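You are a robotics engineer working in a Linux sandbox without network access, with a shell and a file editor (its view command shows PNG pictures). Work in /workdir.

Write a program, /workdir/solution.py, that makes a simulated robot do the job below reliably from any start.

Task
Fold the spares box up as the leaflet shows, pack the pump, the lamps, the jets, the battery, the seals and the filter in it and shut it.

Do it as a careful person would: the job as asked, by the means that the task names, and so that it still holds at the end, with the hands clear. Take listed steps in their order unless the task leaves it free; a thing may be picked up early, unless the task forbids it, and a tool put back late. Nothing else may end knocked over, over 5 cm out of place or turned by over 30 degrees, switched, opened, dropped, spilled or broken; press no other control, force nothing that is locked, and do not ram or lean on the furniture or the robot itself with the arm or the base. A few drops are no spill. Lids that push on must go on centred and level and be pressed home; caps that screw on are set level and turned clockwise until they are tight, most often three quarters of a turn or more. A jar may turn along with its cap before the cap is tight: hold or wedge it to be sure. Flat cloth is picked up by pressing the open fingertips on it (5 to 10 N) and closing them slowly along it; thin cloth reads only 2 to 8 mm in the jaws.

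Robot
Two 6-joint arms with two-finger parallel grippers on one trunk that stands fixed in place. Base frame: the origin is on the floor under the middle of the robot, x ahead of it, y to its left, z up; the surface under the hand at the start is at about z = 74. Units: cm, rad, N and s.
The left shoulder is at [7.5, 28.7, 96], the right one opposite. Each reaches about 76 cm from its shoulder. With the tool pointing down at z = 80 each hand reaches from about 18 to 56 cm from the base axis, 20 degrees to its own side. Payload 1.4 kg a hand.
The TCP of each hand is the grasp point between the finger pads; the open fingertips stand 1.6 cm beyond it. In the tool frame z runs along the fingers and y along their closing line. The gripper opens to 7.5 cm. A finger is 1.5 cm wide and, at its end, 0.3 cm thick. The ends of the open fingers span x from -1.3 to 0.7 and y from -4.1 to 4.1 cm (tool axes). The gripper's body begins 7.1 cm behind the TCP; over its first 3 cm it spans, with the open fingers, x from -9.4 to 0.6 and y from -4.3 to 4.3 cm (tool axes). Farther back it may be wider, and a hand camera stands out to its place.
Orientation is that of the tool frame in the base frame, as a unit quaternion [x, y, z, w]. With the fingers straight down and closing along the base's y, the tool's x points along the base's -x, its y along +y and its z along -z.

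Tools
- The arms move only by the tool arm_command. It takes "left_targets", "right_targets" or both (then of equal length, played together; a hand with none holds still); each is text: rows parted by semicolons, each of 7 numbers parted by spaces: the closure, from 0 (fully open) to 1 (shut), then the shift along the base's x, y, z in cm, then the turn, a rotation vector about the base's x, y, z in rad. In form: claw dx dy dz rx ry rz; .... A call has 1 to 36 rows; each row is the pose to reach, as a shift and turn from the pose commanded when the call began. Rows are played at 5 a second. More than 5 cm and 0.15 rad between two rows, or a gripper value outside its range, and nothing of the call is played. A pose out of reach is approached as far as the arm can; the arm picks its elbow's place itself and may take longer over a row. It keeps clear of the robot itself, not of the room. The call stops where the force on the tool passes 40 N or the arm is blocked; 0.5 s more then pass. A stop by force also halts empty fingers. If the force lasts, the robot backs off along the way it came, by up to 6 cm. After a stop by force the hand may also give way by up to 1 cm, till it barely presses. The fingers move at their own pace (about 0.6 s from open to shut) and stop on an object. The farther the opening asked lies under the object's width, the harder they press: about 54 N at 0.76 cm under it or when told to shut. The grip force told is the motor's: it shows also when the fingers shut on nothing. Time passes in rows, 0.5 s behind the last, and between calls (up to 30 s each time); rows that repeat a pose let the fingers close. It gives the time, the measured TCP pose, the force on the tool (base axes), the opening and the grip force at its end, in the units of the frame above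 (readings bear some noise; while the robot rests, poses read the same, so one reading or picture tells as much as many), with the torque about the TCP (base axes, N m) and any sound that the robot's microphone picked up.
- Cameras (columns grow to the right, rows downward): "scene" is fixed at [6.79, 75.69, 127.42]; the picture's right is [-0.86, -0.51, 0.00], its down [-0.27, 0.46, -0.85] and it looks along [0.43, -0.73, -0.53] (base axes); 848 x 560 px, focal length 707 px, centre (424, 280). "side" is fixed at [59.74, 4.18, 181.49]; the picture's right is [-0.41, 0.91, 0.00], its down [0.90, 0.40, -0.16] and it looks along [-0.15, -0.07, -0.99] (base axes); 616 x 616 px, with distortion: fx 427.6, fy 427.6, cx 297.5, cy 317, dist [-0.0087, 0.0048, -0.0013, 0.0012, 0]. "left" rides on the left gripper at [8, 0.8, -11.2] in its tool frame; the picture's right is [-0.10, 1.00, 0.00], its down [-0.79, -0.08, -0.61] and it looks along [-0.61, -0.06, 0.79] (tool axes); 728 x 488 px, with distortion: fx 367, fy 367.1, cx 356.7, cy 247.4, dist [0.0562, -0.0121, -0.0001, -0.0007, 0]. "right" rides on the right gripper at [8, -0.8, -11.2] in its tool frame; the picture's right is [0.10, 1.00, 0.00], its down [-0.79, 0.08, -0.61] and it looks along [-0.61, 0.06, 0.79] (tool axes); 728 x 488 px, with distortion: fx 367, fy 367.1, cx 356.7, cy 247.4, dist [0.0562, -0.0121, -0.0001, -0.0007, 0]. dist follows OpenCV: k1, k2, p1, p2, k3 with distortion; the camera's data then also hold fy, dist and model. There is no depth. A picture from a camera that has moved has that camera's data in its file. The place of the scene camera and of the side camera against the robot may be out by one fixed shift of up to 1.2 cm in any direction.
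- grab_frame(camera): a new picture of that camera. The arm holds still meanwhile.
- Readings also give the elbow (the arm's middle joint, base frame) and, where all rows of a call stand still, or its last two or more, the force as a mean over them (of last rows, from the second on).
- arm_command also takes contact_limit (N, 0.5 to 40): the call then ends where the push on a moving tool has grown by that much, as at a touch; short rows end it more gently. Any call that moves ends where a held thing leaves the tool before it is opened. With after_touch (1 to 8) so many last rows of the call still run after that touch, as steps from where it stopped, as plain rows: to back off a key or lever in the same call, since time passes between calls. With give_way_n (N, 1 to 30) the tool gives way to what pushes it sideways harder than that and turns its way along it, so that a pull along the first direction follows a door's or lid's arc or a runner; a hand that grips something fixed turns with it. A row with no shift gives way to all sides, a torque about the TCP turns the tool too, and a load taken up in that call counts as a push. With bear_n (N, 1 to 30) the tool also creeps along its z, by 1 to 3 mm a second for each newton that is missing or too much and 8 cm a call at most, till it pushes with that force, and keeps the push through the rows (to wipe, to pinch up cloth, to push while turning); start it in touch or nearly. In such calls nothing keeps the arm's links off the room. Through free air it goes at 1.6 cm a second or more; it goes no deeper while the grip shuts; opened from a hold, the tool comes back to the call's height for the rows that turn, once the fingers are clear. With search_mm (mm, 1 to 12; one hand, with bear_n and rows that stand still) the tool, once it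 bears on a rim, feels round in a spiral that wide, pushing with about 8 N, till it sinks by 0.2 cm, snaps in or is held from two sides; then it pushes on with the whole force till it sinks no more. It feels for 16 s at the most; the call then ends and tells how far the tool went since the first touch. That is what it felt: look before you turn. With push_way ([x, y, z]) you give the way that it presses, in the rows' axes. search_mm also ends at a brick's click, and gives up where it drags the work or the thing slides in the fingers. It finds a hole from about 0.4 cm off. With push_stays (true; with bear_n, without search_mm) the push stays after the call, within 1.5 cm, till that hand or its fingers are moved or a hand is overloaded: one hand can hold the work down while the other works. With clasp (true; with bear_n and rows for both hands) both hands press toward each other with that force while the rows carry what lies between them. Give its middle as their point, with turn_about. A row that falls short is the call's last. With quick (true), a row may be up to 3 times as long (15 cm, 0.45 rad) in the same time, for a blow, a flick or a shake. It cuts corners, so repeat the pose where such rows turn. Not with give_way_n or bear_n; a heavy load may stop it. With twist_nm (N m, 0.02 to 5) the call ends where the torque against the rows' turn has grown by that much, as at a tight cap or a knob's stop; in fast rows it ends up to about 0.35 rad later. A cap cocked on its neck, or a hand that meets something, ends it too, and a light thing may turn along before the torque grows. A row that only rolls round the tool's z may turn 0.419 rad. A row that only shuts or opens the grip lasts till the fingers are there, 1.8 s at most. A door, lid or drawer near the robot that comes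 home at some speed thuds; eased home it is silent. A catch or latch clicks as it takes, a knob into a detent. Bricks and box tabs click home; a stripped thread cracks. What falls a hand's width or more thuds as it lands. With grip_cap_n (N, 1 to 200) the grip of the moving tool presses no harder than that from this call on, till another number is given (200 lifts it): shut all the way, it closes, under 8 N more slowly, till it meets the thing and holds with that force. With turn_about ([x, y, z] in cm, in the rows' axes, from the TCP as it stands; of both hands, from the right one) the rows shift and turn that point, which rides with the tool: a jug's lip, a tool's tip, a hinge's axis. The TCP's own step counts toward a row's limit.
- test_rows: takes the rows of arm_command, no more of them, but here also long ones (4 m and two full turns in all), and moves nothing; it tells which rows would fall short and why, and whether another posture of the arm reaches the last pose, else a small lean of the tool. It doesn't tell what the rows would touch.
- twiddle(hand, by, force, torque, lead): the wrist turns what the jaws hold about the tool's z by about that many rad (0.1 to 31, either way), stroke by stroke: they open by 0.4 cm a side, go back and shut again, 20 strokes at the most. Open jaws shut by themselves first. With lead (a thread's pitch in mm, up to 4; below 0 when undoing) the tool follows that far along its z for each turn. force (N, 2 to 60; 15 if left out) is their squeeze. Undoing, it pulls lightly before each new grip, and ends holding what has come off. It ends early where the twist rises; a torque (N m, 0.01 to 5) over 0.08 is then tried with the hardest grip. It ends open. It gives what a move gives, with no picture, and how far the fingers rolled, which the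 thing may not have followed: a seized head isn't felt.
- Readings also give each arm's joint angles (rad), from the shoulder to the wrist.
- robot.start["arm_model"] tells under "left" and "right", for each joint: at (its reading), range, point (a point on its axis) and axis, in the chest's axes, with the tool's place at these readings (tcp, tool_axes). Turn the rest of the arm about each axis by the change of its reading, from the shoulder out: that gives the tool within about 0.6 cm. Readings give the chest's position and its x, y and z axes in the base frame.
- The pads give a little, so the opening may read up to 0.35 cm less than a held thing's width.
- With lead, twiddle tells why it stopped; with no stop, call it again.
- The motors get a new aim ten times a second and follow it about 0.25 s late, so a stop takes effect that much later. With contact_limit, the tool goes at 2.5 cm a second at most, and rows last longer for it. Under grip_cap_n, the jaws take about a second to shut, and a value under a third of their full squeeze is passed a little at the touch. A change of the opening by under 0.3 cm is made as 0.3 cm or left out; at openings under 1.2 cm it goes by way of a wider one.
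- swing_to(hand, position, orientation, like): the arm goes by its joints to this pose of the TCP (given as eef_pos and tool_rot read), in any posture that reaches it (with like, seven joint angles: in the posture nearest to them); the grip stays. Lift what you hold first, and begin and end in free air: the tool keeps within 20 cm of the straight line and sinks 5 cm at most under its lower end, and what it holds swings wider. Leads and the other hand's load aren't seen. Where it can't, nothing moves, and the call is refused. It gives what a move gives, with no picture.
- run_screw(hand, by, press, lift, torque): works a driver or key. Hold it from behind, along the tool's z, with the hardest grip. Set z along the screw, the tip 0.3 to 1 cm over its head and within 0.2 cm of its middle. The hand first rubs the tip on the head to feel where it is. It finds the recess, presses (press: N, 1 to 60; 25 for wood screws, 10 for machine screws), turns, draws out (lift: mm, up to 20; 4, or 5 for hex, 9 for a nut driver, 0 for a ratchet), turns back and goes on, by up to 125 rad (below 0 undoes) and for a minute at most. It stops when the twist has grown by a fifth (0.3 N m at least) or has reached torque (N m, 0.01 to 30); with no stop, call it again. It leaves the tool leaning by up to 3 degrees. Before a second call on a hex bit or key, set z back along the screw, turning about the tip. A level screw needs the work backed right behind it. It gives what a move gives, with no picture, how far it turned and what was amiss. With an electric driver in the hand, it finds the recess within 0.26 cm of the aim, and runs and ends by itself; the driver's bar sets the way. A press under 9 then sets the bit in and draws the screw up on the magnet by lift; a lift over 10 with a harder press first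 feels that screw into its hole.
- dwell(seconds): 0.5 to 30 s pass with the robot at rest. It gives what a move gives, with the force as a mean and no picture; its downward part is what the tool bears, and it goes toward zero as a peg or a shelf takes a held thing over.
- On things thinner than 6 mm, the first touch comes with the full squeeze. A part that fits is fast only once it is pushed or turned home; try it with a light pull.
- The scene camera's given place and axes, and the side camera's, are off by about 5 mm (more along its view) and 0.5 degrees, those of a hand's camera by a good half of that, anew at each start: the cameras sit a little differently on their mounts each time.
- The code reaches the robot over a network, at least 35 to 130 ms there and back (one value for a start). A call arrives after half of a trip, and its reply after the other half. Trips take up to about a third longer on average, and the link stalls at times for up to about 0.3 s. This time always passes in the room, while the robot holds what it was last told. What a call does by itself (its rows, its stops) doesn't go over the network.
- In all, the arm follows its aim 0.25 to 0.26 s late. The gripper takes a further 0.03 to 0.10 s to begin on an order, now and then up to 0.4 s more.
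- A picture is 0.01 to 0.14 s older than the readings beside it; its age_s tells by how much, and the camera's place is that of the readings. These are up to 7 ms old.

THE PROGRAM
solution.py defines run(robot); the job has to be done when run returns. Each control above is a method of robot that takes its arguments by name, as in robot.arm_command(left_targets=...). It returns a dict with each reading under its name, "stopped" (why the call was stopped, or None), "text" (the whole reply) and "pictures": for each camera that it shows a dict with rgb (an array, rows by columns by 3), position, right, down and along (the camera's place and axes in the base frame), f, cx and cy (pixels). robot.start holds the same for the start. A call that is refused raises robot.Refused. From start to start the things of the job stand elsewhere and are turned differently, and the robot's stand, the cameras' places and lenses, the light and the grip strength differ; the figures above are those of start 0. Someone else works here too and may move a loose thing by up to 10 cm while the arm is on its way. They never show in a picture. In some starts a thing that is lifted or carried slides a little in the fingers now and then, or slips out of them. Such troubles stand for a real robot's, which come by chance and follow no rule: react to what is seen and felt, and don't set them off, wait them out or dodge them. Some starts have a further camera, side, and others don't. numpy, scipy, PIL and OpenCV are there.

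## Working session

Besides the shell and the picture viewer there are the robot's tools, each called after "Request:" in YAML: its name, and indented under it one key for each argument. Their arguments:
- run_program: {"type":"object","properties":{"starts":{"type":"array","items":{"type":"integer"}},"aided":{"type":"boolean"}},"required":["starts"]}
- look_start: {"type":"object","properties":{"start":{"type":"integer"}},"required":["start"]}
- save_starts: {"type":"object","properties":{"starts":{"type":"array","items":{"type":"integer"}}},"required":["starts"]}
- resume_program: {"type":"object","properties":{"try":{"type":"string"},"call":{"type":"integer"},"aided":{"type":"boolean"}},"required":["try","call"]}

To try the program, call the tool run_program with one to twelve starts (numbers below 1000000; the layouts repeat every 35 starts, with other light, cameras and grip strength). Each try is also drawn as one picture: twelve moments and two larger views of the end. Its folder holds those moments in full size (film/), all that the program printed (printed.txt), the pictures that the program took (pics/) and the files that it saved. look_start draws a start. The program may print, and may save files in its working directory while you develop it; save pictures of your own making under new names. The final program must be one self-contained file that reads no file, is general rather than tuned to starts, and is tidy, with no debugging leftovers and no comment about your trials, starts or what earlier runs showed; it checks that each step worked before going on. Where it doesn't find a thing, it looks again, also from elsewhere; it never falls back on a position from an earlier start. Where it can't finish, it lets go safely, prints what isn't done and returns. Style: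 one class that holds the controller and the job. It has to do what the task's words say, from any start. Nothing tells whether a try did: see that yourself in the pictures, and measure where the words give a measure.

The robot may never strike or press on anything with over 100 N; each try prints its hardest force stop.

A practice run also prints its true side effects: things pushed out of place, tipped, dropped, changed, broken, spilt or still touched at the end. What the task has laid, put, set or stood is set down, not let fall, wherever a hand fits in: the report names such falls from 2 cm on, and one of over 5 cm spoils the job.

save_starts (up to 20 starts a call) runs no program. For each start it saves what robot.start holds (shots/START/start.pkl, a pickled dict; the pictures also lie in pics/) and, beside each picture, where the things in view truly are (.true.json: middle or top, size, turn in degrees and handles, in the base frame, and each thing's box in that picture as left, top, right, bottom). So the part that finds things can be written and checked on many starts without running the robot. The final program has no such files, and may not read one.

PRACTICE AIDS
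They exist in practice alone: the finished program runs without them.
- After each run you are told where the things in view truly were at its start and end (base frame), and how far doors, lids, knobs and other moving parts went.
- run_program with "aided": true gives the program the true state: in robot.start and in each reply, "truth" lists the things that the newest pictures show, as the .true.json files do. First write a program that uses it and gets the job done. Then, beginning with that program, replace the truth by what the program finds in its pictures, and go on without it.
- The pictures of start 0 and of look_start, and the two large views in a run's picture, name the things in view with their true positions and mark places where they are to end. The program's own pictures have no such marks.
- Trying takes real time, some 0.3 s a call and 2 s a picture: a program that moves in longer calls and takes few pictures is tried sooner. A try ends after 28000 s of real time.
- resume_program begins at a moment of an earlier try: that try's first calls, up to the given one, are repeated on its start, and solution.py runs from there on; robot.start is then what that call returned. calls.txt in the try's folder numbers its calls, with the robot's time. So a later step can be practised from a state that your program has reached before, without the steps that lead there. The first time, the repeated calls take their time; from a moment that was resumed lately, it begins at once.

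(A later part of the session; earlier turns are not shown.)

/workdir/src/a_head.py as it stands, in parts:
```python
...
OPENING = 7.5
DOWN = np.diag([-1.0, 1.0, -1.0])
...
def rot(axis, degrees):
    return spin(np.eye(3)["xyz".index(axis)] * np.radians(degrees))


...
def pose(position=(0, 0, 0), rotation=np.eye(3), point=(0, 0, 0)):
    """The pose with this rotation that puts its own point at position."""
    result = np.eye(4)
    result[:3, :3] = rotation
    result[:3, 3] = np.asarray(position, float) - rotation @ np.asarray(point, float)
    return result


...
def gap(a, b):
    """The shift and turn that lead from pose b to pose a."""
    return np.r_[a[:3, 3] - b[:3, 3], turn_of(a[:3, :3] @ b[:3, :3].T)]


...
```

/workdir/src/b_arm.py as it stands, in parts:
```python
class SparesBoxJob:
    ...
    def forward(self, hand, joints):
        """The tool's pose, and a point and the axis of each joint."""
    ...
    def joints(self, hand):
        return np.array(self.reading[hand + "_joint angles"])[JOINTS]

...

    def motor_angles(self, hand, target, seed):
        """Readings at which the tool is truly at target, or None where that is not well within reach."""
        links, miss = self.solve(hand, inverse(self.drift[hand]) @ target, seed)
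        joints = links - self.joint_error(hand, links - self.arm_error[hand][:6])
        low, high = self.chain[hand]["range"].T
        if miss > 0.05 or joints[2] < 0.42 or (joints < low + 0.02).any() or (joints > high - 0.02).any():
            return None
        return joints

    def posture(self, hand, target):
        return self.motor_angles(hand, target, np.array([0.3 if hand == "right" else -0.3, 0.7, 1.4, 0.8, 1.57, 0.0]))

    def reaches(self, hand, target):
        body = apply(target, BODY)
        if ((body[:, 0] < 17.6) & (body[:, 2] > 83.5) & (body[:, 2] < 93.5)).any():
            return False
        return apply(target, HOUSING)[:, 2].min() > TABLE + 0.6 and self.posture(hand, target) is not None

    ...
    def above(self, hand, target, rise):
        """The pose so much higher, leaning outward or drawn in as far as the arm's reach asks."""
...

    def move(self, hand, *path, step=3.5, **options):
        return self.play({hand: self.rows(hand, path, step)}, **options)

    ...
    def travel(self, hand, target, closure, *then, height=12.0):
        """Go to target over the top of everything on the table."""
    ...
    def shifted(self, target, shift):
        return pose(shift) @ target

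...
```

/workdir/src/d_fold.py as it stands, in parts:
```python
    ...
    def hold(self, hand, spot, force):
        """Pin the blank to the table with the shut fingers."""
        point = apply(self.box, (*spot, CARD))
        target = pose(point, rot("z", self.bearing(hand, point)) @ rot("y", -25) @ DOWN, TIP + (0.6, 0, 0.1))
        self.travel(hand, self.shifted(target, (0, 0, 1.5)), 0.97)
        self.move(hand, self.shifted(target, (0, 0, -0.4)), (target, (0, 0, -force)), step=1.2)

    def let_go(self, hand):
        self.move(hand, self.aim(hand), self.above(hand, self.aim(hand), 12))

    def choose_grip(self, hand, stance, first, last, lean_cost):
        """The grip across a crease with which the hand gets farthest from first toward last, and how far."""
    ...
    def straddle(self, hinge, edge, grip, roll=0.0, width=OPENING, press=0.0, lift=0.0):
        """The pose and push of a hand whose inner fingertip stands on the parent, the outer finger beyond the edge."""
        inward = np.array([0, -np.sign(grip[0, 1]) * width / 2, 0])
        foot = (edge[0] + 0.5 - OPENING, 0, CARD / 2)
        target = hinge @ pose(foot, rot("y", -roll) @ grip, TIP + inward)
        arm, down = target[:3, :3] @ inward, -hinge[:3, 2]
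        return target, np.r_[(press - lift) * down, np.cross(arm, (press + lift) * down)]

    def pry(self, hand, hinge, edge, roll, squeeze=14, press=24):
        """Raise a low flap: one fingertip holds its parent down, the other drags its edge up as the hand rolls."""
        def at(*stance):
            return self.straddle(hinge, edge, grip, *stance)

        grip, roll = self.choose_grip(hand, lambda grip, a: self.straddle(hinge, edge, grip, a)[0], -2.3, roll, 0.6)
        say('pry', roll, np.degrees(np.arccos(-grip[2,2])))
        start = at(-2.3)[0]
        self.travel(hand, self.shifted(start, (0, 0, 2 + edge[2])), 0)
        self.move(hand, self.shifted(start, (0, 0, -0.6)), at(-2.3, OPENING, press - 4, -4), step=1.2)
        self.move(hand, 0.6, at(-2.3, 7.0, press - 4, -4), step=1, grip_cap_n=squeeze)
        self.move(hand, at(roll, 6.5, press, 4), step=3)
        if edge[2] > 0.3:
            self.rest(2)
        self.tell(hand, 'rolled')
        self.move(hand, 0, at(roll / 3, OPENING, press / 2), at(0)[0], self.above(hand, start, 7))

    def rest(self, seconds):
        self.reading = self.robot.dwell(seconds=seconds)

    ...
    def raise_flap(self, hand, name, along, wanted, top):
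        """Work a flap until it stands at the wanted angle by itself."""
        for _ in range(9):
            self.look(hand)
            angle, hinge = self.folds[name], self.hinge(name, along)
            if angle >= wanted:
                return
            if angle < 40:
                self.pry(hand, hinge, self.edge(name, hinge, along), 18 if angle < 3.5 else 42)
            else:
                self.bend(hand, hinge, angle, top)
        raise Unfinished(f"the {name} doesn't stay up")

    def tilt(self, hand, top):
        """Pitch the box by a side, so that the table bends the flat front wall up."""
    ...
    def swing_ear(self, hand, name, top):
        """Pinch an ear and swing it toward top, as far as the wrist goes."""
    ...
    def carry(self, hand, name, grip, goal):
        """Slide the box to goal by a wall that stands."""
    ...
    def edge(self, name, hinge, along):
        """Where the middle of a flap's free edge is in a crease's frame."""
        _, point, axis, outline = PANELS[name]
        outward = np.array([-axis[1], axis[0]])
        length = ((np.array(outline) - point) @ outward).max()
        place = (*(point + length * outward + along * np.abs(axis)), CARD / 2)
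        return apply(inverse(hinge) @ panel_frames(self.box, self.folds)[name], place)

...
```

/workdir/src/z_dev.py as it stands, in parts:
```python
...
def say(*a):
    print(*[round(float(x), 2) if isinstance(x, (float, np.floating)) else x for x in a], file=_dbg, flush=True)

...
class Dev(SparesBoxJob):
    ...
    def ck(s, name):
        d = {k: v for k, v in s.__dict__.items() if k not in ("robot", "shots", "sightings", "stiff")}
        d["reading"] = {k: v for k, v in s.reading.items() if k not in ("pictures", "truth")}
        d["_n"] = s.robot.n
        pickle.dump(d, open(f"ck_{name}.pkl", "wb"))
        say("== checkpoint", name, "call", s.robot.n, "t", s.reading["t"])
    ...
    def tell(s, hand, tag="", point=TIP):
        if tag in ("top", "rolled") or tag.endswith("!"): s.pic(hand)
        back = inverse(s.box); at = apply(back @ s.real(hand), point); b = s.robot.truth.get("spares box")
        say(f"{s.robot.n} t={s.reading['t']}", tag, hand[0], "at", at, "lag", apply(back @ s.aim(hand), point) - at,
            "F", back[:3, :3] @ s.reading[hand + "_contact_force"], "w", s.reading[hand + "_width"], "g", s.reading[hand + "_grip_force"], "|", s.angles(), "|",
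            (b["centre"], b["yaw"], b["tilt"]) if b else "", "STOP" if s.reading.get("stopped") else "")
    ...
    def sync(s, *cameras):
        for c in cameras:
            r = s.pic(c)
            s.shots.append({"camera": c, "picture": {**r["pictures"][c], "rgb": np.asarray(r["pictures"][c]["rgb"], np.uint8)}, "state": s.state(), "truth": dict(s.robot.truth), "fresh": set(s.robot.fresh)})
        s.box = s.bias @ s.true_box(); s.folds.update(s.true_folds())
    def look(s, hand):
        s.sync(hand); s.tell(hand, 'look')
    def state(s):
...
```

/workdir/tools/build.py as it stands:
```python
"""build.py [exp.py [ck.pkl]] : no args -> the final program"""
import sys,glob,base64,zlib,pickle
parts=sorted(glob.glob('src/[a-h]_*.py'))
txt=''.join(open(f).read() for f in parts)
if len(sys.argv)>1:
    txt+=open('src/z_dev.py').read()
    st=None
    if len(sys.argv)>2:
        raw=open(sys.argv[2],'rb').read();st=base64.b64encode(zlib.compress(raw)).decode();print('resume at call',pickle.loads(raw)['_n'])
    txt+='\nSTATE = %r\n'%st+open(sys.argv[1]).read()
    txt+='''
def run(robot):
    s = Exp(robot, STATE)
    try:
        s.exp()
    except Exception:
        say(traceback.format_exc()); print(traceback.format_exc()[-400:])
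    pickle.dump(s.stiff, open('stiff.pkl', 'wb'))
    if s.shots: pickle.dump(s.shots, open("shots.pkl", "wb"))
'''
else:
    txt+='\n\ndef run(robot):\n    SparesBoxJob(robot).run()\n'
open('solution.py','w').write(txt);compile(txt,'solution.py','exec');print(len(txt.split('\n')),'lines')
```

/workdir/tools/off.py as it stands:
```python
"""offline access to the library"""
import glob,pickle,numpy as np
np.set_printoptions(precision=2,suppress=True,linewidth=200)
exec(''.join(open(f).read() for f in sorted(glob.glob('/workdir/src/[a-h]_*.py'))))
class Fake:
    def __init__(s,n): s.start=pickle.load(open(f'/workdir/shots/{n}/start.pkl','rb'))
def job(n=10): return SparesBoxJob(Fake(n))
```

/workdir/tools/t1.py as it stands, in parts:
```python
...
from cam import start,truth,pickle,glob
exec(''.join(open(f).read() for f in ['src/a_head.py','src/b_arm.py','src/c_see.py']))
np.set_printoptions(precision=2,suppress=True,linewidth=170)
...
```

Request:
resume_program:
  try: "runs/010_start10"
  call: 31
  aided: true

```text
start 10: the program ran to its end; ended at 144 s after 54 calls; force stops 1, the hardest at 40 N; side effects: none; picture: runs/037_start10/film.png
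truly, at the start (base frame, cm): spares box middle [34.9, 1.3, 74.1], turned -9.0 degrees; pump middle [64.8, 42.1, 75.0], turned -92.0 degrees; spares box inside top [34.9, 1.5, 74.3], turned -9.0 degrees; lamps middle [21.8, 36.0, 74.8], turned 100.0 degrees; jets middle [48.6, 41.2, 74.9], turned -56.0 degrees; battery middle [47.7, -23.5, 75.0], turned -49.0 degrees; seals middle [22.6, -26.4, 74.8], turned 124.0 degrees; filter middle [32.2, -39.1, 75.0], turned -131.0 degrees; spares box left back ear middle [23.9, 13.9, 74.1], turned to 0.0 degrees (shut 90.0, open 0.0); spares box back wall middle [36.5, 12.0, 74.1], turned to -0.0 degrees (shut 90.0, open 0.0); spares box left lid wing middle [26.5, 24.3, 74.1], turned to 0.0 degrees (shut 90.0, open 0.0); spares box lid middle [38.1, 22.2, 74.1], turned to 0.0 degrees (shut 90.0, open 0.0); spares box left side middle [22.2, 3.3, 74.1], turned to 0.0 degrees (shut 90.0, open 0.0); spares box lid flap middle [39.6, 32.0, 74.1], turned to 0.0 degrees (shut 90.0, open 0.0); spares box right back ear middle [49.2, 10.0, 74.1], turned to 0.0 degrees (shut 90.0, open 0.0); spares box right lid wing middle [49.7, 20.8, 74.1], turned to 0.0 degrees (shut 90.0, open 0.0)
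truly, at the end (base frame, cm): spares box middle [35.6, 0.2, 74.2], turned -8.0 degrees; pump middle [64.8, 42.1, 75.0], turned -92.0 degrees; spares box inside top [35.6, 0.4, 74.3], turned -8.0 degrees; lamps middle [21.8, 36.0, 74.8], turned 100.0 degrees; jets middle [48.6, 41.2, 74.9], turned -56.0 degrees; battery middle [47.7, -23.5, 75.0], turned -49.0 degrees; seals middle [22.6, -26.4, 74.8], turned 124.0 degrees; filter middle [32.2, -39.1, 75.0], turned -131.0 degrees; spares box right side middle [45.8, -1.2, 76.8], turned to 86.7 degrees (shut 90.0, open 0.0); spares box right front ear middle [41.8, -9.0, 77.0], turned to 80.1 degrees (shut 90.0, open 0.0); spares box front wall middle [34.1, -10.5, 74.2], turned to 0.5 degrees (shut 90.0, open 0.0); spares box right back ear middle [47.8, 9.3, 76.8], turned to -9.6 degrees (shut 90.0, open 0.0); spares box wall top middle [33.6, -13.4, 74.2], turned to -0.0 degrees (shut 90.0, open 0.0); spares box inner wall middle [33.2, -16.3, 74.2], turned to -0.0 degrees (shut 90.0, open 0.0); spares box back wall middle [37.1, 11.0, 74.2], turned to -0.4 degrees (shut 90.0, open 0.0); spares box left side middle [22.9, 2.0, 74.2], turned to 0.1 degrees (shut 90.0, open 0.0)
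truly, parts that move: spares box left back ear turns from 90 (shut) to 0 (open) degrees: 0 at the start, 0 to 0 on the way, 0 at the end; spares box back wall turns from 90 (shut) to 0 (open) degrees: -0 at the start, -1.2 to 0.4 on the way, -0.4 at the end; spares box left lid wing turns from 90 (shut) to 0 (open) degrees: 0 at the start, 0 to 0.1 on the way, 0.1 at the end; spares box lid turns from 90 (shut) to 0 (open) degrees: 0 at the start, 0 to 0.9 on the way, 0.9 at the end; spares box left side turns from 90 (shut) to 0 (open) degrees: 0 at the start, 0 to 0.1 on the way, 0.1 at the end; spares box lid flap turns from 90 (shut) to 0 (open) degrees: 0 at the start, 0 to 0 on the way, 0 at the end; spares box right back ear turns from 90 (shut) to 0 (open) degrees: 0 at the start, -23.6 to 0 on the way, -9.6 at the end; spares box right lid wing turns from 90 (shut) to 0 (open) degrees: 0 at the start, 0 to 0.4 on the way, 0.4 at the end
olution.py", line 427, in travel
    path = [] if near else [self.above(hand, place, rise) for place, rise in zip((here, target), rises) if rise > 1]
                            ~~~~~~~~~~^^^^^^^^^^^^^^^^^^^
  File "solution.py", line 344, in above
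    raise Unfinished(f"the {hand} hand can't get above {np.round(target[:3, 3])}")
<run_path>.Unfinished: the right hand can't get above [25. -2. 84.]
```

```bash
cd /workdir && R=$(ls -d runs/*|tail -1); cut -c1-190 $R/dbg.txt
```

```text
33 t=45.7 look r at [12.08 -3.96  7.08] lag [-0.08 -0.04 -0.08] F [-2.38 -2.9   0.8 ] w 7.49 g 0.0 |  | ([34.9, 1.3, 74.1], -9.0, 0) 
pry 18.0 0.0
38 t=52.4 rolled r at [11.05 -3.97  1.11] lag [ 0.13 -0.45  0.02] F [-2.85  0.77 19.2 ] w 5.17 g 0.1 | S+=4 | ([35.0, 1.3, 74.1], -9.0, 0) 
40 t=55.1 look r at [11.9  -4.15  7.02] lag [0.2  0.13 0.13] F [-0.41  0.04 -0.3 ] w 7.46 g 0.0 | S+=4 | ([35.0, 1.3, 74.1], -9.0, 0) 
pry 42.0 0.0
   ! stopped 44 stopped in row 8 (right hand): the force on the tool passed its limit at 40 N (the readings are from after the stop); the commanded pose is now the me
46 t=65.1 rolled r at [10.75 -3.94  2.28] lag [0.53 0.15 0.54] F [ 0.05 -0.3  -0.5 ] w 2.91 g 0.0 | S+=22 | ([34.2, 1.6, 74.2], -10.0, 0) 
48 t=68.7 look r at [12.19 -4.27  6.2 ] lag [0.9  0.32 0.94] F [-0.82 -0.55 -0.9 ] w 7.46 g 0.1 | S+=22 | ([34.2, 1.6, 74.1], -10.0, 0) 
pry 42.0 0.0
54 t=78.5 rolled r at [ 9.91 -4.17  1.3 ] lag [ 0.39 -0.22  1.02] F [ 0.18  0.74 16.7 ] w 2.94 g 0.0 | S+=102 | ([34.2, 1.6, 74.1], -10.0, 0) 
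56 t=81.7 look r at [11.42 -4.11  6.16] lag [0.38 0.11 0.99] F [1.69 1.41 0.1 ] w 7.46 g 0.0 | S+=53 | ([34.2, 1.6, 74.2], -10.0, 0) 
bend 150 0.0
61 t=91.7 top r at [ 7.32 -3.67  1.41] lag [ 0.66 -0.33 -0.01] F [-1.64 -0.49  5.9 ] w 0.21 g 60.0 | B+=-22 S+=146 F+=-21 | ([33.2, 2.1, 74.1], -8.0, 0) 
   roll short [-0.47 -3.57 -0.89]
63 t=96.1 look r at [10.32 -4.29  7.19] lag [0.68 0.05 0.96] F [-2.69 -2.24  0.2 ] w 5.28 g 0.0 | B+=-8 S+=83 F+=-7 fr=1 | ([33.3, 1.8, 74.2], -9.0, 0) 
bend 150 0.0
68 t=105.6 top r at [ 7.69 -3.75  1.17] lag [ 0.3  -0.25  0.23] F [1.52 0.64 4.9 ] w 0.21 g 59.4 | B+=-24 S+=146 F+=-23 fr=1 | ([32.3, 2.3, 74.2], -8.0, 0) 
   roll short [-0.74 -3.01 -0.62]
70 t=109.8 look r at [10.38 -4.28  7.15] lag [ 0.64 -0.17  1.  ] F [ 0.91  1.44 -0.4 ] w 5.28 g 0.0 | B+=-10 S+=86 F+=-10 | ([32.4, 2.2, 74.2], -8.0, 0) 
== checkpoint side1 call 70 t 109.8
ear plan 1 -9.5 152.0
74 t=117.4 pinch r at [ 10.72 -12.09   2.53] lag [ 0.18 -0.17  0.67] F [ 1.48  1.01 -0.7 ] w 0.21 g 60.1 | B+?=-10 S+=89 F+=-11 | ([32.2, 2.2, 74.2], -9.0, 0) 
77 t=126.8 top r at [ 6.9  -4.26  2.32] lag [1.14 0.4  0.88] F [ 0.45 -1.05  0.1 ] w 0.26 g 59.9 | lid=1 bk=-1 B+?=-10 S+=91 F+=139 fr=1 | ([32.1, 2.3, 74.2], -9.0, 0) 
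79 t=130.9 look r at [ 5.52 -7.89  7.31] lag [0.58 0.17 0.89] F [-0.14  0.28 -0.5 ] w 3.72 g 0.1 | lid=1 bk=-1 B+?=-10 S+=87 F+=80 fr=1 | ([32.1, 2.3, 74.2], -9.0, 0) 
Traceback (most recent call last):
  File "solution.py", line 1016, in run
    s.exp()
    ~~~~~^^
  File "solution.py", line 1008, in exp
    s.travel(h,s.box@pose((-11,-4,8),rot('z',-90)@DOWN,TIP),0)
    ~~~~~~~~^^^^^^^^^^^^^^^^^^^^^^^^^^^^^^^^^^^^^^^^^^^^^^^^^^
  File "solution.py", line 427, in travel
    path = [] if near else [self.above(hand, place, rise) for place, rise in zip((here, target), rises) if rise > 1]
                            ~~~~~~~~~~^^^^^^^^^^^^^^^^^^^
  File "solution.py", line 344, in above
    raise Unfinished(f"the {hand} hand can't get above {np.round(target[:3, 3])}")
<run_path>.Unfinished: the right hand can't get above [25. -2. 84.]
```

```bash
cd /workdir && python3 - <<'E'
s=open('src/b_arm.py').read()
s=s.replace("    def move(self, hand, *path","""    def take_stock(self, hand):
        \"\"\"In free air the tool keeps to its command, unless a stop has changed that unnoticed.\"\"\"
        tool = self.forward(hand, self.joints(hand))[0]
        if np.linalg.norm(gap(self.command[hand], tool) * (1, 1, 1, 15, 15, 15)) > 0.8:
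            self.command[hand] = tool

    def move(self, hand, *path""")
open('src/b_arm.py','w').write(s)
s=open('src/d_fold.py').read()
s=s.replace("self.pry(hand, hinge, self.edge(name, hinge, along), 18 if angle < 3.5 else 42)","self.pry(hand, hinge, self.edge(name, hinge, along), *((18, 14, 24) if angle < 3.5 else (42, 11, 19)))")
open('src/d_fold.py','w').write(s)
s=open('src/z_dev.py').read()
s=s.replace("s.sync(hand); s.tell(hand, 'look')","s.take_stock(hand); s.sync(hand); s.tell(hand, 'look')")
open('src/z_dev.py','w').write(s)
E
cat > exp/x14.py <<'E'
class Exp(Dev):
    def exp(s):
        h='right';s.look(h)
        for side in (1,-1):
            s.raise_flap(h,('side',side),-4,85.5,152)
            s.ck('side%d'%side)
            s.hold('left',(0,18),12)
            N=('front ear',side)
            s.swing_ear(h,N,152);s.look(h)
            s.let_go('left');s.move('left',pose((28,44,96),DOWN))
            if side>0:
                s.carry(h,('side',1),rot('z',90)@DOWN,pose((37.5,0,74),rot('z',-8)))
        s.ck('ear2')
        s.tilt(h,36);s.look(h)
        s.ck('tilted')
E
python3 tools/build.py exp/x14.py runs/037_start10/ck_side1.pkl
```

```text
resume at call 70
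1025 lines
```

Request:
resume_program:
  try: "runs/037_start10"
  call: 70
  aided: true

```text
start 10: the program ran to its end; ended at 256 s after 85 calls; force stops 2, the hardest at 40 N; side effects: none; picture: runs/038_start10/film.png
truly, at the start (base frame, cm): spares box middle [34.9, 1.3, 74.1], turned -9.0 degrees; pump middle [64.8, 42.1, 75.0], turned -92.0 degrees; spares box inside top [34.9, 1.5, 74.3], turned -9.0 degrees; lamps middle [21.8, 36.0, 74.8], turned 100.0 degrees; jets middle [48.6, 41.2, 74.9], turned -56.0 degrees; battery middle [47.7, -23.5, 75.0], turned -49.0 degrees; seals middle [22.6, -26.4, 74.8], turned 124.0 degrees; filter middle [32.2, -39.1, 75.0], turned -131.0 degrees; spares box left back ear middle [23.9, 13.9, 74.1], turned to 0.0 degrees (shut 90.0, open 0.0); spares box back wall middle [36.5, 12.0, 74.1], turned to -0.0 degrees (shut 90.0, open 0.0); spares box left lid wing middle [26.5, 24.3, 74.1], turned to 0.0 degrees (shut 90.0, open 0.0); spares box lid middle [38.1, 22.2, 74.1], turned to 0.0 degrees (shut 90.0, open 0.0); spares box left side middle [22.2, 3.3, 74.1], turned to 0.0 degrees (shut 90.0, open 0.0); spares box lid flap middle [39.6, 32.0, 74.1], turned to 0.0 degrees (shut 90.0, open 0.0); spares box right back ear middle [49.2, 10.0, 74.1], turned to 0.0 degrees (shut 90.0, open 0.0); spares box right lid wing middle [49.7, 20.8, 74.1], turned to 0.0 degrees (shut 90.0, open 0.0)
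truly, at the end (base frame, cm): spares box middle [39.7, 0.1, 74.2], turned -8.0 degrees; pump middle [64.8, 42.1, 75.0], turned -92.0 degrees; spares box inside top [39.7, 0.3, 74.3], turned -8.0 degrees; lamps middle [21.8, 36.0, 74.8], turned 100.0 degrees; jets middle [48.6, 41.2, 74.9], turned -56.0 degrees; battery middle [47.7, -23.6, 75.0], turned -47.0 degrees; seals middle [22.6, -26.4, 74.8], turned 124.0 degrees; filter middle [32.2, -39.1, 75.0], turned -131.0 degrees; spares box left side middle [29.4, 1.5, 76.8], turned to 84.9 degrees (shut 90.0, open 0.0); spares box left front ear middle [27.8, -9.1, 76.8], turned to -4.0 degrees (shut 90.0, open 0.0); spares box front wall middle [38.2, -10.6, 74.2], turned to 0.5 degrees (shut 90.0, open 0.0); spares box wall top middle [37.8, -13.6, 74.2], turned to 0.1 degrees (shut 90.0, open 0.0); spares box left back ear middle [30.6, 12.2, 76.8], turned to -4.4 degrees (shut 90.0, open 0.0); spares box inner wall middle [37.5, -16.5, 74.2], turned to 0.1 degrees (shut 90.0, open 0.0); spares box right front ear middle [46.0, -8.8, 77.0], turned to 86.3 degrees (shut 90.0, open 0.0); spares box back wall middle [41.1, 10.9, 74.2], turned to -0.2 degrees (shut 90.0, open 0.0)
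truly, parts that move: spares box left back ear turns from 90 (shut) to 0 (open) degrees: 0 at the start, -17 to 0.3 on the way, -4.4 at the end; spares box back wall turns from 90 (shut) to 0 (open) degrees: -0 at the start, -3.2 to 0.4 on the way, -0.2 at the end; spares box left lid wing turns from 90 (shut) to 0 (open) degrees: 0 at the start, 0 to 0.1 on the way, 0.1 at the end; spares box lid turns from 90 (shut) to 0 (open) degrees: 0 at the start, 0 to 2.4 on the way, 1 at the end; spares box left side turns from 90 (shut) to 0 (open) degrees: 0 at the start, 0 to 143.8 on the way, 84.9 at the end; spares box lid flap turns from 90 (shut) to 0 (open) degrees: 0 at the start, 0 to 0 on the way, 0 at the end; spares box right back ear turns from 90 (shut) to 0 (open) degrees: 0 at the start, -23.6 to 0 on the way, -9.6 at the end; spares box right lid wing turns from 90 (shut) to 0 (open) degrees: 0 at the start, 0 to 0.2 on the way, 0.2 at the end
Traceback (most recent call last):
  File "solution.py", line 1020, in run
    s.exp()
    ~~~~~^^
  File "solution.py", line 1005, in exp
    s.raise_flap(h,('side',side),-4,85.5,152)
    ~~~~~~~~~~~~^^^^^^^^^^^^^^^^^^^^^^^^^^^^^
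  File "solution.py", line 809, in raise_flap
    raise Unfinished(f"the {name} doesn't stay up")
<run_path>.Unfinished: the ('side', -1) doesn't stay up
```

```bash
cd /workdir && R=$(ls -d runs/*|tail -1); cut -c1-190 $R/dbg.txt
```

```text
71 t=109.8 look r at [10.38 -4.28  7.15] lag [0. 0. 0.] F [ 0.91  1.44 -0.4 ] w 5.28 g 0.0 | S+=86 F+=-10 B+=-10 | ([32.4, 2.2, 74.2], -8.0, 0) 
72 t=109.8 look r at [10.38 -4.28  7.15] lag [0. 0. 0.] F [ 0.91  1.44 -0.4 ] w 5.28 g 0.0 | S+=86 F+=-10 B+=-10 | ([32.4, 2.2, 74.2], -8.0, 0) 
== checkpoint side1 call 72 t 109.8
ear plan 1 -9.5 152.0
76 t=117.5 pinch r at [ 10.93 -12.44   3.34] lag [-0.04  0.17 -0.14] F [0.36 1.06 0.  ] w 0.21 g 60.1 | S+?=86 F+=-9 B+?=-10 bk=-1 | ([32.4, 2.2, 74.2], -8.0, 0) 
79 t=126.9 top r at [ 7.93 -3.51  3.45] lag [ 0.1  -0.35 -0.25] F [ 0.14  1.94 -1.7 ] w 0.21 g 60.5 | S+=90 F+=151 fr=1 B+=-10 lid=2 bk=-3 | ([32.4, 2.2, 74.3], -8.0, 1) 
81 t=131.0 look r at [ 5.46 -7.83  8.37] lag [ 0.19  0.06 -0.17] F [-0.11  0.79 -1.  ] w 3.72 g 0.0 | S+=87 F+=87 fr=1 B+?=-10 lid=1 bk=-1 | ([32.4, 2.2, 74.2], -8.0, 0) 
88 t=143.9 look r at [10.48 -4.3   8.14] lag [ 0.32  0.38 -0.19] F [-0.8  -0.82 -1.1 ] w 5.25 g 0.1 | S+=87 F+=87 B+=-10 lid?=1 F-?=1 | ([37.0, 0.2, 74.2], -8.0, 0) 
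pry 18.0 0.0
   ! 90 right hand out of reach, approached as far as the arm can: row 9 (row 9: the arm would meet the robot's body; short by 0.5 cm and 0.017 rad)
   ! stopped 92 stopped in row 1 (right hand): the force on the tool passed its limit at 40 N (the readings are from after the stop); the commanded pose is now the me
93 t=152.0 rolled r at [-12.23  -4.8    0.64] lag [0. 0. 0.] F [0.09 0.82 0.  ] w 6.71 g 0.1 | S+?=87 F+=87 B+?=-10 lid?=1 | ([37.2, 0.1, 74.1], -8.0, 0) STOP
95 t=154.8 look r at [-12.88  -3.75   5.98] lag [0. 0. 0.] F [ 1.29  0.18 -1.2 ] w 7.49 g 0.0 | S+?=87 F+=87 B+?=-10 lid?=1 | ([37.2, 0.1, 74.1], -8.0, 0) 
pry 18.0 0.0
100 t=161.4 rolled r at [-11.55  -3.93   1.19] lag [-0.01 -0.1   0.12] F [-0.74 -0.5  19.  ] w 5.17 g 0.0 | S+?=87 F+=87 B+?=-10 lid?=1 S-=5 | ([37.2, 0.1, 74.1], -8.0, 0) 
102 t=164.1 look r at [-12.18  -4.04   7.3 ] lag [-0.01  0.04 -0.15] F [0.4  1.47 0.  ] w 7.49 g 0.0 | S+?=87 F+=87 B+?=-10 lid?=1 S-=5 | ([37.2, 0.1, 74.1], -8.0, 0) 
pry 42.0 0.0
108 t=174.1 rolled r at [-10.17  -3.58   1.57] lag [-0.65 -0.39  0.89] F [ 0.25 -1.08 11.3 ] w 2.99 g 0.1 | S+?=87 F+=87 B+?=-10 lid?=1 S-=6 | ([37.3, 0.1, 74.1], -8.0, 0) 
110 t=177.3 look r at [-12.13  -4.29   7.03] lag [-0.14  0.28  0.12] F [-0.32  0.16 -0.9 ] w 7.49 g 0.0 | S+?=87 F+=87 B+?=-10 lid?=1 S-=6 | ([37.3, 0.1, 74.1], -8.0, 0) 
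pry 42.0 0.0
116 t=186.6 rolled r at [-10.32  -3.76   1.56] lag [-0.49 -0.2   0.9 ] F [ 0.86  1.13 11.3 ] w 3.07 g 0.0 | S+?=87 F+=87 B+?=-10 lid?=1 S-=7 | ([37.5, 0.1, 74.1], -7.0, 0) 
118 t=189.8 look r at [-12.19  -3.86   7.24] lag [-0.24  0.05 -0.09] F [ 0.77  2.01 -0.6 ] w 7.49 g 0.1 | S+?=87 F+=87 B+?=-10 lid?=1 S-=7 | ([37.5, 0.1, 74.1], -7.0, 0) 
pry 42.0 0.0
124 t=198.7 rolled r at [-10.69  -3.8    1.61] lag [-0.11 -0.17  0.85] F [ 0.41 -0.05 12.  ] w 3.17 g 0.1 | S+?=87 F+=86 B+?=-10 lid?=1 S-=19 | ([37.9, 0.2, 74.1], -7.0, 0) 
126 t=202.0 look r at [-12.6   -4.24   7.24] lag [ 0.06  0.1  -0.09] F [ 2.14  1.46 -0.6 ] w 7.46 g 0.0 | S+?=87 F+=86 B+?=-10 lid?=1 S-=19 | ([37.9, 0.2, 74.1], -7.0, 0) 
pry 42.0 0.0
132 t=211.6 rolled r at [-11.18  -3.59   2.25] lag [ 0.65 -0.38  0.21] F [-1.07  2.19 12.7 ] w 4.42 g 8.3 | S+?=87 F+=86 B+?=-10 lid?=1 S-=66 | ([38.4, 0.3, 74.1], -6.0, 0) 
134 t=214.8 look r at [-12.4   -3.89   7.02] lag [-0.15 -0.06  0.13] F [ 0.33  0.74 -1.3 ] w 7.49 g 0.0 | S+?=87 F+=86 B+?=-10 lid?=1 S-=34 | ([38.5, 0.3, 74.1], -6.0, 0) 
pry 42.0 0.0
140 t=224.3 rolled r at [-9.6  -3.65  1.54] lag [-0.34 -0.32  0.92] F [-0.51  0.05 10.3 ] w 2.94 g 0.0 | S+?=87 F+=86 B+?=-10 lid?=1 S-=109 | ([38.5, 0.3, 74.1], -6.0, 0) 
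142 t=227.7 look r at [-11.09  -4.12   6.94] lag [-0.21  0.12  0.21] F [ 1.86  1.5  -0.7 ] w 7.49 g 0.0 | S+?=87 F+=86 B+?=-10 lid?=1 S-=59 | ([38.5, 0.3, 74.1], -6.0, 0) 
bend 148.0 35.0
147 t=238.2 top r at [-7.05 -3.76  2.19] lag [-0.98 -0.24 -0.71] F [ 1.05 -0.4   4.7 ] w 0.21 g 59.7 | S+?=87 F+=86 B+?=-10 lid?=1 bk=-1 F-=-14 S-=143 B-=-14 | ([39.4, 0.5, 74.2], -6.0, 0) 
   roll short [ 0.82 -3.77 -0.65]
149 t=242.4 look r at [-11.17  -4.47   7.91] lag [0.19 0.18 0.24] F [ 0.61 -0.03 -1.  ] w 5.23 g 0.0 | S+?=87 F+=86 fr=1 B+?=-10 lid?=1 F-=-1 S-=82 B-=-1 | ([39.4, 0.3, 74.1], -7.0, 0) 
bend 148.0 35.0
154 t=252.1 top r at [-7.95 -4.    1.96] lag [-0.08 -0.   -0.49] F [-2.87 -0.44  2.9 ] w 0.21 g 59.7 | S+?=87 F+=86 B+?=-10 lid?=1 F-=-17 S-=144 B-=-17 | ([39.6, 0.4, 74.2], -7.0, 0) 
   roll short [ 0.03 -2.55 -1.37]
Traceback (most recent call last):
  File "solution.py", line 1020, in run
    s.exp()
    ~~~~~^^
  File "solution.py", line 1005, in exp
    s.raise_flap(h,('side',side),-4,85.5,152)
    ~~~~~~~~~~~~^^^^^^^^^^^^^^^^^^^^^^^^^^^^^
  File "solution.py", line 809, in raise_flap
    raise Unfinished(f"the {name} doesn't stay up")
<run_path>.Unfinished: the ('side', -1) doesn't stay up
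```

```bash
cd /workdir && python3 - <<'E'
s=open('tools/build.py').read()
s=s.replace("    pickle.dump(s.stiff","    s.ck('end')\n    pickle.dump(s.stiff").replace("print(traceback.format_exc()[-400:])","print(traceback.format_exc()[-150:])")
open('tools/build.py','w').write(s)
s=open('src/b_arm.py').read()
s=s.replace("(body[:, 0] < 17.6) & (body[:, 2] > 83.5) & (body[:, 2] < 93.5)","(body[:, 0] < 17.8) & (body[:, 2] > 81) & (body[:, 2] < 94)")
open('src/b_arm.py','w').write(s)
s=open('src/d_fold.py').read()
s=s.replace("*((18, 14, 24) if angle < 3.5 else (42, 11, 19)))","18 if angle < 3.5 else 42)")
s=s.replace("self.move(hand, at(roll, 6.5, press, 4), step=3)","self.move(hand, at(18, 6.7, press, 4), *[at(roll, 6.5, press - 5, 2)] * (roll > 20), step=3)")
s=s.replace("for _ in range(9):","for _ in range(12):")
open('src/d_fold.py','w').write(s)
E
sed -i 's/85.5,152/84.5,152/; s/pose((37.5,0,74),rot(.z.,-8))/pose((38.5,-1,74),rot("z",-4))/' exp/x14.py
python3 tools/build.py exp/x14.py runs/037_start10/ck_side1.pkl
```

```text
resume at call 70
1026 lines
```

Request:
resume_program:
  try: "runs/037_start10"
  call: 70
  aided: true

```text
start 10: the program ran to its end; ended at 151 s after 21 calls; force stops 0; side effects: spares box is still touched; spares box left side is still touched; picture: runs/039_start10/film.png
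truly, at the start (base frame, cm): spares box middle [34.9, 1.3, 74.1], turned -9.0 degrees; pump middle [64.8, 42.1, 75.0], turned -92.0 degrees; spares box inside top [34.9, 1.5, 74.3], turned -9.0 degrees; lamps middle [21.8, 36.0, 74.8], turned 100.0 degrees; jets middle [48.6, 41.2, 74.9], turned -56.0 degrees; battery middle [47.7, -23.5, 75.0], turned -49.0 degrees; seals middle [22.6, -26.4, 74.8], turned 124.0 degrees; filter middle [32.2, -39.1, 75.0], turned -131.0 degrees; spares box left back ear middle [23.9, 13.9, 74.1], turned to 0.0 degrees (shut 90.0, open 0.0); spares box back wall middle [36.5, 12.0, 74.1], turned to -0.0 degrees (shut 90.0, open 0.0); spares box left lid wing middle [26.5, 24.3, 74.1], turned to 0.0 degrees (shut 90.0, open 0.0); spares box lid middle [38.1, 22.2, 74.1], turned to 0.0 degrees (shut 90.0, open 0.0); spares box left side middle [22.2, 3.3, 74.1], turned to 0.0 degrees (shut 90.0, open 0.0); spares box lid flap middle [39.6, 32.0, 74.1], turned to 0.0 degrees (shut 90.0, open 0.0); spares box right back ear middle [49.2, 10.0, 74.1], turned to 0.0 degrees (shut 90.0, open 0.0); spares box right lid wing middle [49.7, 20.8, 74.1], turned to 0.0 degrees (shut 90.0, open 0.0)
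truly, at the end (base frame, cm): spares box middle [37.8, -0.8, 74.1], turned -5.0 degrees; pump middle [64.8, 42.1, 75.0], turned -92.0 degrees; spares box inside top [37.8, -0.6, 74.3], turned -5.0 degrees; lamps middle [21.8, 36.0, 74.8], turned 100.0 degrees; jets middle [48.6, 41.2, 74.9], turned -56.0 degrees; battery middle [47.8, -23.6, 75.0], turned -49.0 degrees; seals middle [22.6, -26.4, 74.8], turned 124.0 degrees; filter middle [32.2, -39.1, 75.0], turned -131.0 degrees; spares box left side middle [25.0, 0.3, 74.1], turned to -0.0 degrees (shut 90.0, open 0.0); spares box left front ear middle [24.1, -10.4, 74.2], turned to 0.5 degrees (shut 90.0, open 0.0); spares box front wall middle [36.9, -11.5, 74.2], turned to 0.1 degrees (shut 90.0, open 0.0); spares box left back ear middle [25.9, 11.0, 74.2], turned to 0.2 degrees (shut 90.0, open 0.0); spares box wall top middle [36.6, -14.5, 74.2], turned to 0.0 degrees (shut 90.0, open 0.0); spares box inner wall middle [36.4, -17.4, 74.2], turned to -0.0 degrees (shut 90.0, open 0.0); spares box back wall middle [38.7, 10.0, 74.2], turned to 0.0 degrees (shut 90.0, open 0.0); spares box right front ear middle [44.5, -9.3, 77.0], turned to 87.0 degrees (shut 90.0, open 0.0)
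truly, parts that move: spares box left back ear turns from 90 (shut) to 0 (open) degrees: 0 at the start, 0 to 0.2 on the way, 0.2 at the end; spares box back wall turns from 90 (shut) to 0 (open) degrees: -0 at the start, -2.6 to -0 on the way, 0 at the end; spares box left lid wing turns from 90 (shut) to 0 (open) degrees: 0 at the start, 0 to 0.1 on the way, 0.1 at the end; spares box lid turns from 90 (shut) to 0 (open) degrees: 0 at the start, 0 to 2 on the way, 1 at the end; spares box left side turns from 90 (shut) to 0 (open) degrees: 0 at the start, 0 to 0.1 on the way, -0 at the end; spares box lid flap turns from 90 (shut) to 0 (open) degrees: 0 at the start, 0 to 0 on the way, 0 at the end; spares box right back ear turns from 90 (shut) to 0 (open) degrees: 0 at the start, -9.7 to 0 on the way, -9.6 at the end; spares box right lid wing turns from 90 (shut) to 0 (open) degrees: 0 at the start, 0 to 0.2 on the way, 0.2 at the end
                                       ~~~~~~~~~~~~~~~~~~~~~~~~~~~~~~^~~~~~~~~~~~~
TypeError: can't multiply sequence by non-int of type 'numpy.bool'
```

```bash
cd /workdir && cat > tools/log.sh <<'E'
#!/bin/bash
R=$(ls -d runs/*|tail -1); [ -n "$1" ] && R=$(ls -d runs/$1*)
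echo $R; grep -v "^ *[~^]*$" $R/dbg.txt | sed -E 's/[A-Za-z+-]+\?=-?[0-9]+ ?//g; s/ +/ /g' | cut -c1-${2:-170}; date
E
chmod +x tools/log.sh; tools/log.sh
```

```text
runs/039_start10
71 t=109.8 look r at [10.38 -4.28 7.15] lag [0. 0. 0.] F [ 0.91 1.44 -0.4 ] w 5.28 g 0.0 | S+=86 F+=-10 B+=-10 | ([32.4, 2.2, 74.2], -8.0, 0) 
72 t=109.8 look r at [10.38 -4.28 7.15] lag [0. 0. 0.] F [ 0.91 1.44 -0.4 ] w 5.28 g 0.0 | S+=86 F+=-10 B+=-10 | ([32.4, 2.2, 74.2], -8.0, 0) 
== checkpoint side1 call 72 t 109.8
ear plan 1 -9.5 152.0
76 t=117.5 pinch r at [ 11.04 -12.32 3.53] lag [-0.15 0.05 -0.33] F [ 0.24 -0.27 0.4 ] w 0.21 g 60.2 | F+=-10 bk=-1 | ([32.4, 2.2, 74.2], -8.0, 0) 
79 t=127.0 top r at [ 7.93 -3.6 3.51] lag [ 0.1 -0.25 -0.31] F [ 0.39 1.57 -0.9 ] w 0.21 g 59.7 | S+=90 F+=151 fr=1 B+=-10 lid=2 bk=-3 | ([32.4, 2.2, 74.2], -8.0, 1) 
81 t=131.1 look r at [ 5.43 -7.95 8.33] lag [ 0.22 0.18 -0.13] F [ 0.18 0.13 -1.2 ] w 3.72 g 0.1 | S+=87 F+=87 fr=1 lid=1 bk=-1 | ([32.4, 2.2, 74.2], -8.0, 0) 
88 t=144.4 look r at [10.57 -4.32 7.9 ] lag [0.41 0.55 0.05] F [-2.86 -1.85 -0.9 ] w 5.25 g 0.1 | S+=87 F+=87 B+=-10 | ([37.9, -0.8, 74.2], -5.0, 0) 
pry 18.0 0.0
Traceback (most recent call last):
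 File "solution.py", line 1020, in run
 s.exp()
 File "solution.py", line 1005, in exp
 s.raise_flap(h,('side',side),-4,84.5,152)
 File "solution.py", line 806, in raise_flap
 self.pry(hand, hinge, self.edge(name, hinge, along), 18 if angle < 3.5 else 42)
 File "solution.py", line 770, in pry
 self.move(hand, at(18, 6.7, press, 4), *[at(roll, 6.5, press - 5, 2)] * (roll > 20), step=3)
TypeError: can't multiply sequence by non-int of type 'numpy.bool'
== checkpoint end call 91 t 151.0
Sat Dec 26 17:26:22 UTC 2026
```

```bash
cd /workdir && python3 - <<'E'
s=open('src/d_fold.py').read()
s=s.replace("self.move(hand, at(18, 6.7, press, 4), *[at(roll, 6.5, press - 5, 2)] * (roll > 20), step=3)","self.move(hand, at(18, 6.7, press, 4), at(roll, 6.5, press - (roll - 18) / 5, 3), step=3)")
open('src/d_fold.py','w').write(s)
E
python3 tools/build.py exp/x14.py runs/037_start10/ck_side1.pkl
```

```text
resume at call 70
1026 lines
```

Request:
resume_program:
  try: "runs/037_start10"
  call: 70
  aided: true

```text
start 10: the program ran to its end; ended at 186 s after 44 calls; force stops 0; side effects: spares box is still touched; spares box left side is still touched; picture: runs/040_start10/film.png
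truly, at the start (base frame, cm): spares box middle [34.9, 1.3, 74.1], turned -9.0 degrees; pump middle [64.8, 42.1, 75.0], turned -92.0 degrees; spares box inside top [34.9, 1.5, 74.3], turned -9.0 degrees; lamps middle [21.8, 36.0, 74.8], turned 100.0 degrees; jets middle [48.6, 41.2, 74.9], turned -56.0 degrees; battery middle [47.7, -23.5, 75.0], turned -49.0 degrees; seals middle [22.6, -26.4, 74.8], turned 124.0 degrees; filter middle [32.2, -39.1, 75.0], turned -131.0 degrees; spares box left back ear middle [23.9, 13.9, 74.1], turned to 0.0 degrees (shut 90.0, open 0.0); spares box back wall middle [36.5, 12.0, 74.1], turned to -0.0 degrees (shut 90.0, open 0.0); spares box left lid wing middle [26.5, 24.3, 74.1], turned to 0.0 degrees (shut 90.0, open 0.0); spares box lid middle [38.1, 22.2, 74.1], turned to 0.0 degrees (shut 90.0, open 0.0); spares box left side middle [22.2, 3.3, 74.1], turned to 0.0 degrees (shut 90.0, open 0.0); spares box lid flap middle [39.6, 32.0, 74.1], turned to 0.0 degrees (shut 90.0, open 0.0); spares box right back ear middle [49.2, 10.0, 74.1], turned to 0.0 degrees (shut 90.0, open 0.0); spares box right lid wing middle [49.7, 20.8, 74.1], turned to 0.0 degrees (shut 90.0, open 0.0)
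truly, at the end (base frame, cm): spares box middle [39.0, -0.5, 74.1], turned -4.0 degrees; pump middle [64.8, 42.1, 75.0], turned -92.0 degrees; spares box inside top [39.0, -0.3, 74.3], turned -4.0 degrees; lamps middle [21.8, 36.0, 74.8], turned 100.0 degrees; jets middle [48.6, 41.2, 74.9], turned -56.0 degrees; battery middle [48.1, -23.9, 75.0], turned -53.0 degrees; seals middle [22.6, -26.4, 74.8], turned 124.0 degrees; filter middle [32.2, -39.1, 75.0], turned -131.0 degrees; spares box left side middle [26.6, 0.4, 75.5], turned to 29.4 degrees (shut 90.0, open 0.0); spares box left front ear middle [25.9, -10.3, 75.5], turned to 0.5 degrees (shut 90.0, open 0.0); spares box front wall middle [38.3, -11.3, 74.2], turned to 0.2 degrees (shut 90.0, open 0.0); spares box wall top middle [38.1, -14.2, 74.2], turned to -0.0 degrees (shut 90.0, open 0.0); spares box left back ear middle [27.4, 11.1, 75.5], turned to 0.2 degrees (shut 90.0, open 0.0); spares box inner wall middle [37.9, -17.2, 74.2], turned to -0.0 degrees (shut 90.0, open 0.0); spares box back wall middle [39.8, 10.3, 74.2], turned to 0.0 degrees (shut 90.0, open 0.0); spares box right front ear middle [45.9, -9.0, 77.0], turned to 86.5 degrees (shut 90.0, open 0.0)
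truly, parts that move: spares box left back ear turns from 90 (shut) to 0 (open) degrees: 0 at the start, 0 to 0.3 on the way, 0.2 at the end; spares box back wall turns from 90 (shut) to 0 (open) degrees: -0 at the start, -2.4 to 0.1 on the way, 0 at the end; spares box left lid wing turns from 90 (shut) to 0 (open) degrees: 0 at the start, 0 to 0.1 on the way, 0.1 at the end; spares box lid turns from 90 (shut) to 0 (open) degrees: 0 at the start, 0 to 1.8 on the way, 1 at the end; spares box left side turns from 90 (shut) to 0 (open) degrees: 0 at the start, 0 to 57.3 on the way, 29.4 at the end; spares box lid flap turns from 90 (shut) to 0 (open) degrees: 0 at the start, 0 to 0 on the way, 0 at the end; spares box right back ear turns from 90 (shut) to 0 (open) degrees: 0 at the start, -9.7 to 0 on the way, -9.6 at the end; spares box right lid wing turns from 90 (shut) to 0 (open) degrees: 0 at the start, 0 to 0.2 on the way, 0.2 at the end
in way
    raise Unfinished(f"the {hand} hand can't reach {np.round(target[:3, 3])}")
<run_path>.Unfinished: the right hand can't reach [29. -4. 78.]
```

```bash
cd /workdir && tools/log.sh | tail -n +9
```

```text
88 t=144.2 look r at [10.48 -4.49 8. ] lag [ 0.31 0.49 -0.05] F [-1.15 -0.7 -0.8 ] w 5.25 g 0.1 | S+=87 F+=87 B+=-10 | ([38.1, -0.6, 74.2], -5.0, 0) 
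pry 18.0 0.0
93 t=152.9 rolled r at [-11.9 -4.2 1.39] lag [ 0.35 0.19 -0.09] F [-2.54 0.39 18.5 ] w 6.53 g 8.5 | F+=87 F-=1 S-=26 | ([38.1, -0.7, 74.1], -5.0, 0) 
95 t=155.6 look r at [-12.16 -4.07 7.39] lag [-0.05 0.16 -0.24] F [-0.16 -0.51 -0.2 ] w 7.49 g 0.0 | F+=87 F-=1 S-=7 | ([38.1, -0.7, 74.1], -5.0, 0) 
pry 42.0 0.0
101 t=165.3 rolled r at [-10.4 -4.05 1.49] lag [-0.38 0.11 0.96] F [ 0.59 1.35 10.4 ] w 2.86 g 0.0 | F+=87 F-=1 S-=16 | ([38.5, -0.6, 74.1], -5.0, 0) 
103 t=168.3 look r at [-12.54 -4.54 7.4 ] lag [-0. 0.41 -0.25] F [ 0.75 1.87 -0.3 ] w 7.49 g 0.1 | F+=87 F-=1 S-=16 | ([38.5, -0.6, 74.1], -5.0, 0) 
pry 42.0 0.0
109 t=178.1 rolled r at [-11.13 -3.93 2.18] lag [ 0.52 -0.01 0.27] F [-3.3 -0.18 13.8 ] w 4.81 g 11.4 | F+=87 F-=1 S-=57 | ([39.1, -0.5, 74.1], -4.0, 0) 
111 t=181.1 look r at [-12.84 -4.05 7.29] lag [ 0.2 0.12 -0.14] F [ 1.08 0.37 -0.8 ] w 7.49 g 0.3 | F+=87 F-=1 S-=27 | ([39.1, -0.5, 74.1], -4.0, 0) 
pry 42.0 0.0
Traceback (most recent call last):
 File "solution.py", line 1020, in run
 s.exp()
 File "solution.py", line 1005, in exp
 s.raise_flap(h,('side',side),-4,84.5,152)
 File "solution.py", line 806, in raise_flap
 self.pry(hand, hinge, self.edge(name, hinge, along), 18 if angle < 3.5 else 42)
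 File "solution.py", line 770, in pry
 self.move(hand, at(18, 6.7, press, 4), at(roll, 6.5, press - (roll - 18) / 5, 3), step=3)
 File "solution.py", line 423, in move
 return self.play({hand: self.rows(hand, path, step)}, **options)
 File "solution.py", line 363, in rows
 way = self.way(hand, here, joints, target, step, change)
 File "solution.py", line 386, in way
 raise Unfinished(f"the {hand} hand can't reach {np.round(target[:3, 3])}")
<run_path>.Unfinished: the right hand can't reach [29. -4. 78.]
== checkpoint end call 114 t 186.0
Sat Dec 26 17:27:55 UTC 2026
```

```bash
cd /workdir && python3 - <<'E'
s=open('src/d_fold.py').read()
a=s.index("    def pry(self");b=s.index("    def rest(self")
s=s[:a]+'''    def pry(self, hand, hinge, edge):
        """Raise a low flap: one fingertip holds its parent down, the other drags its edge up as the hand rolls."""
        def at(*stance):
            return self.straddle(hinge, edge, grip, *stance)

        grip, roll = self.choose_grip(hand, lambda grip, a: self.straddle(hinge, edge, grip, a)[0], -2.3, 42, 0.6)
        say('pry', roll, np.degrees(np.arccos(-grip[2,2])))
        start = at(-2.3)[0]
        self.travel(hand, self.shifted(start, (0, 0, 2 + edge[2])), 0)
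        self.move(hand, self.shifted(start, (0, 0, -0.6)), at(-2.3, OPENING, 19, -4), step=1.2)
        self.move(hand, 0.6, at(-2.3, 7.0, 19, -4), step=1, grip_cap_n=14 if edge[2] < 0.8 else 11)
        self.move(hand, at(18, self.reading[hand + "_width"], 24, 2), step=3)
        self.tell(hand, 'r18')
        if self.reading[hand + "_grip_force"] > 3:
            self.move(hand, at(roll, self.reading[hand + "_width"], 22, 1), step=3, grip_cap_n=9)
            self.rest(2.5)
            self.tell(hand, 'rolled')
        self.move(hand, 0, at(12, OPENING, 10), at(0)[0], self.above(hand, start, 7))

'''+s[b:]
s=s.replace(", 18 if angle < 3.5 else 42)",")")
open('src/d_fold.py','w').write(s)
s=open('src/b_arm.py').read()
s=s.replace('''    def motor_angles(self, hand, target, seed):
        """Readings at which the tool is truly at target, or None where that is not well within reach."""''','''    def motor_angles(self, hand, target, seed, spare=0.0):
        """Readings at which the tool is truly at target, or None where the joints have less than spare left."""''')
s=s.replace("joints[2] < 0.42 or (joints < low + 0.02).any() or (joints > high - 0.02).any():","joints[2] < 0.36 + 3 * spare or (joints < low + spare).any() or (joints > high - spare).any():")
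s=s.replace('''    def posture(self, hand, target):
        return self.motor_angles(hand, target, np.array([0.3 if hand == "right" else -0.3, 0.7, 1.4, 0.8, 1.57, 0.0]))''','''    def posture(self, hand, target, spare=0.0):
        return self.motor_angles(hand, target, np.array([0.3 if hand == "right" else -0.3, 0.7, 1.4, 0.8, 1.57, 0.0]), spare)''')
s=s.replace("TABLE + 0.6 and self.posture(hand, target) is not None","TABLE + 0.6 and self.posture(hand, target, 0.045) is not None")
open('src/b_arm.py','w').write(s)
E
grep -n "links, miss" -B2 -A8 src/b_arm.py; python3 -c "
import sys;sys.path.insert(0,'tools')
from off import *
J=job(10);print(np.degrees(J.chain['right']['range']))"
```

```text
91-    def motor_angles(self, hand, target, seed, spare=0.0):
92-        """Readings at which the tool is truly at target, or None where the joints have less than spare left."""
93:        links, miss = self.solve(hand, inverse(self.drift[hand]) @ target, seed)
94-        joints = links - self.joint_error(hand, links - self.arm_error[hand][:6])
95-        low, high = self.chain[hand]["range"].T
96-        if miss > 0.05 or joints[2] < 0.36 + 3 * spare or (joints < low + spare).any() or (joints > high - spare).any():
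97-            return None
98-        return joints
99-
100-    def posture(self, hand, target, spare=0.0):
101-        return self.motor_angles(hand, target, np.array([0.3 if hand == "right" else -0.3, 0.7, 1.4, 0.8, 1.57, 0.0]), spare)
[[-148.  173.]
 [ -88.  118.]
 [   2.  175.]
 [ -88.   88.]
 [   2.  178.]
 [-118.  118.]]
```

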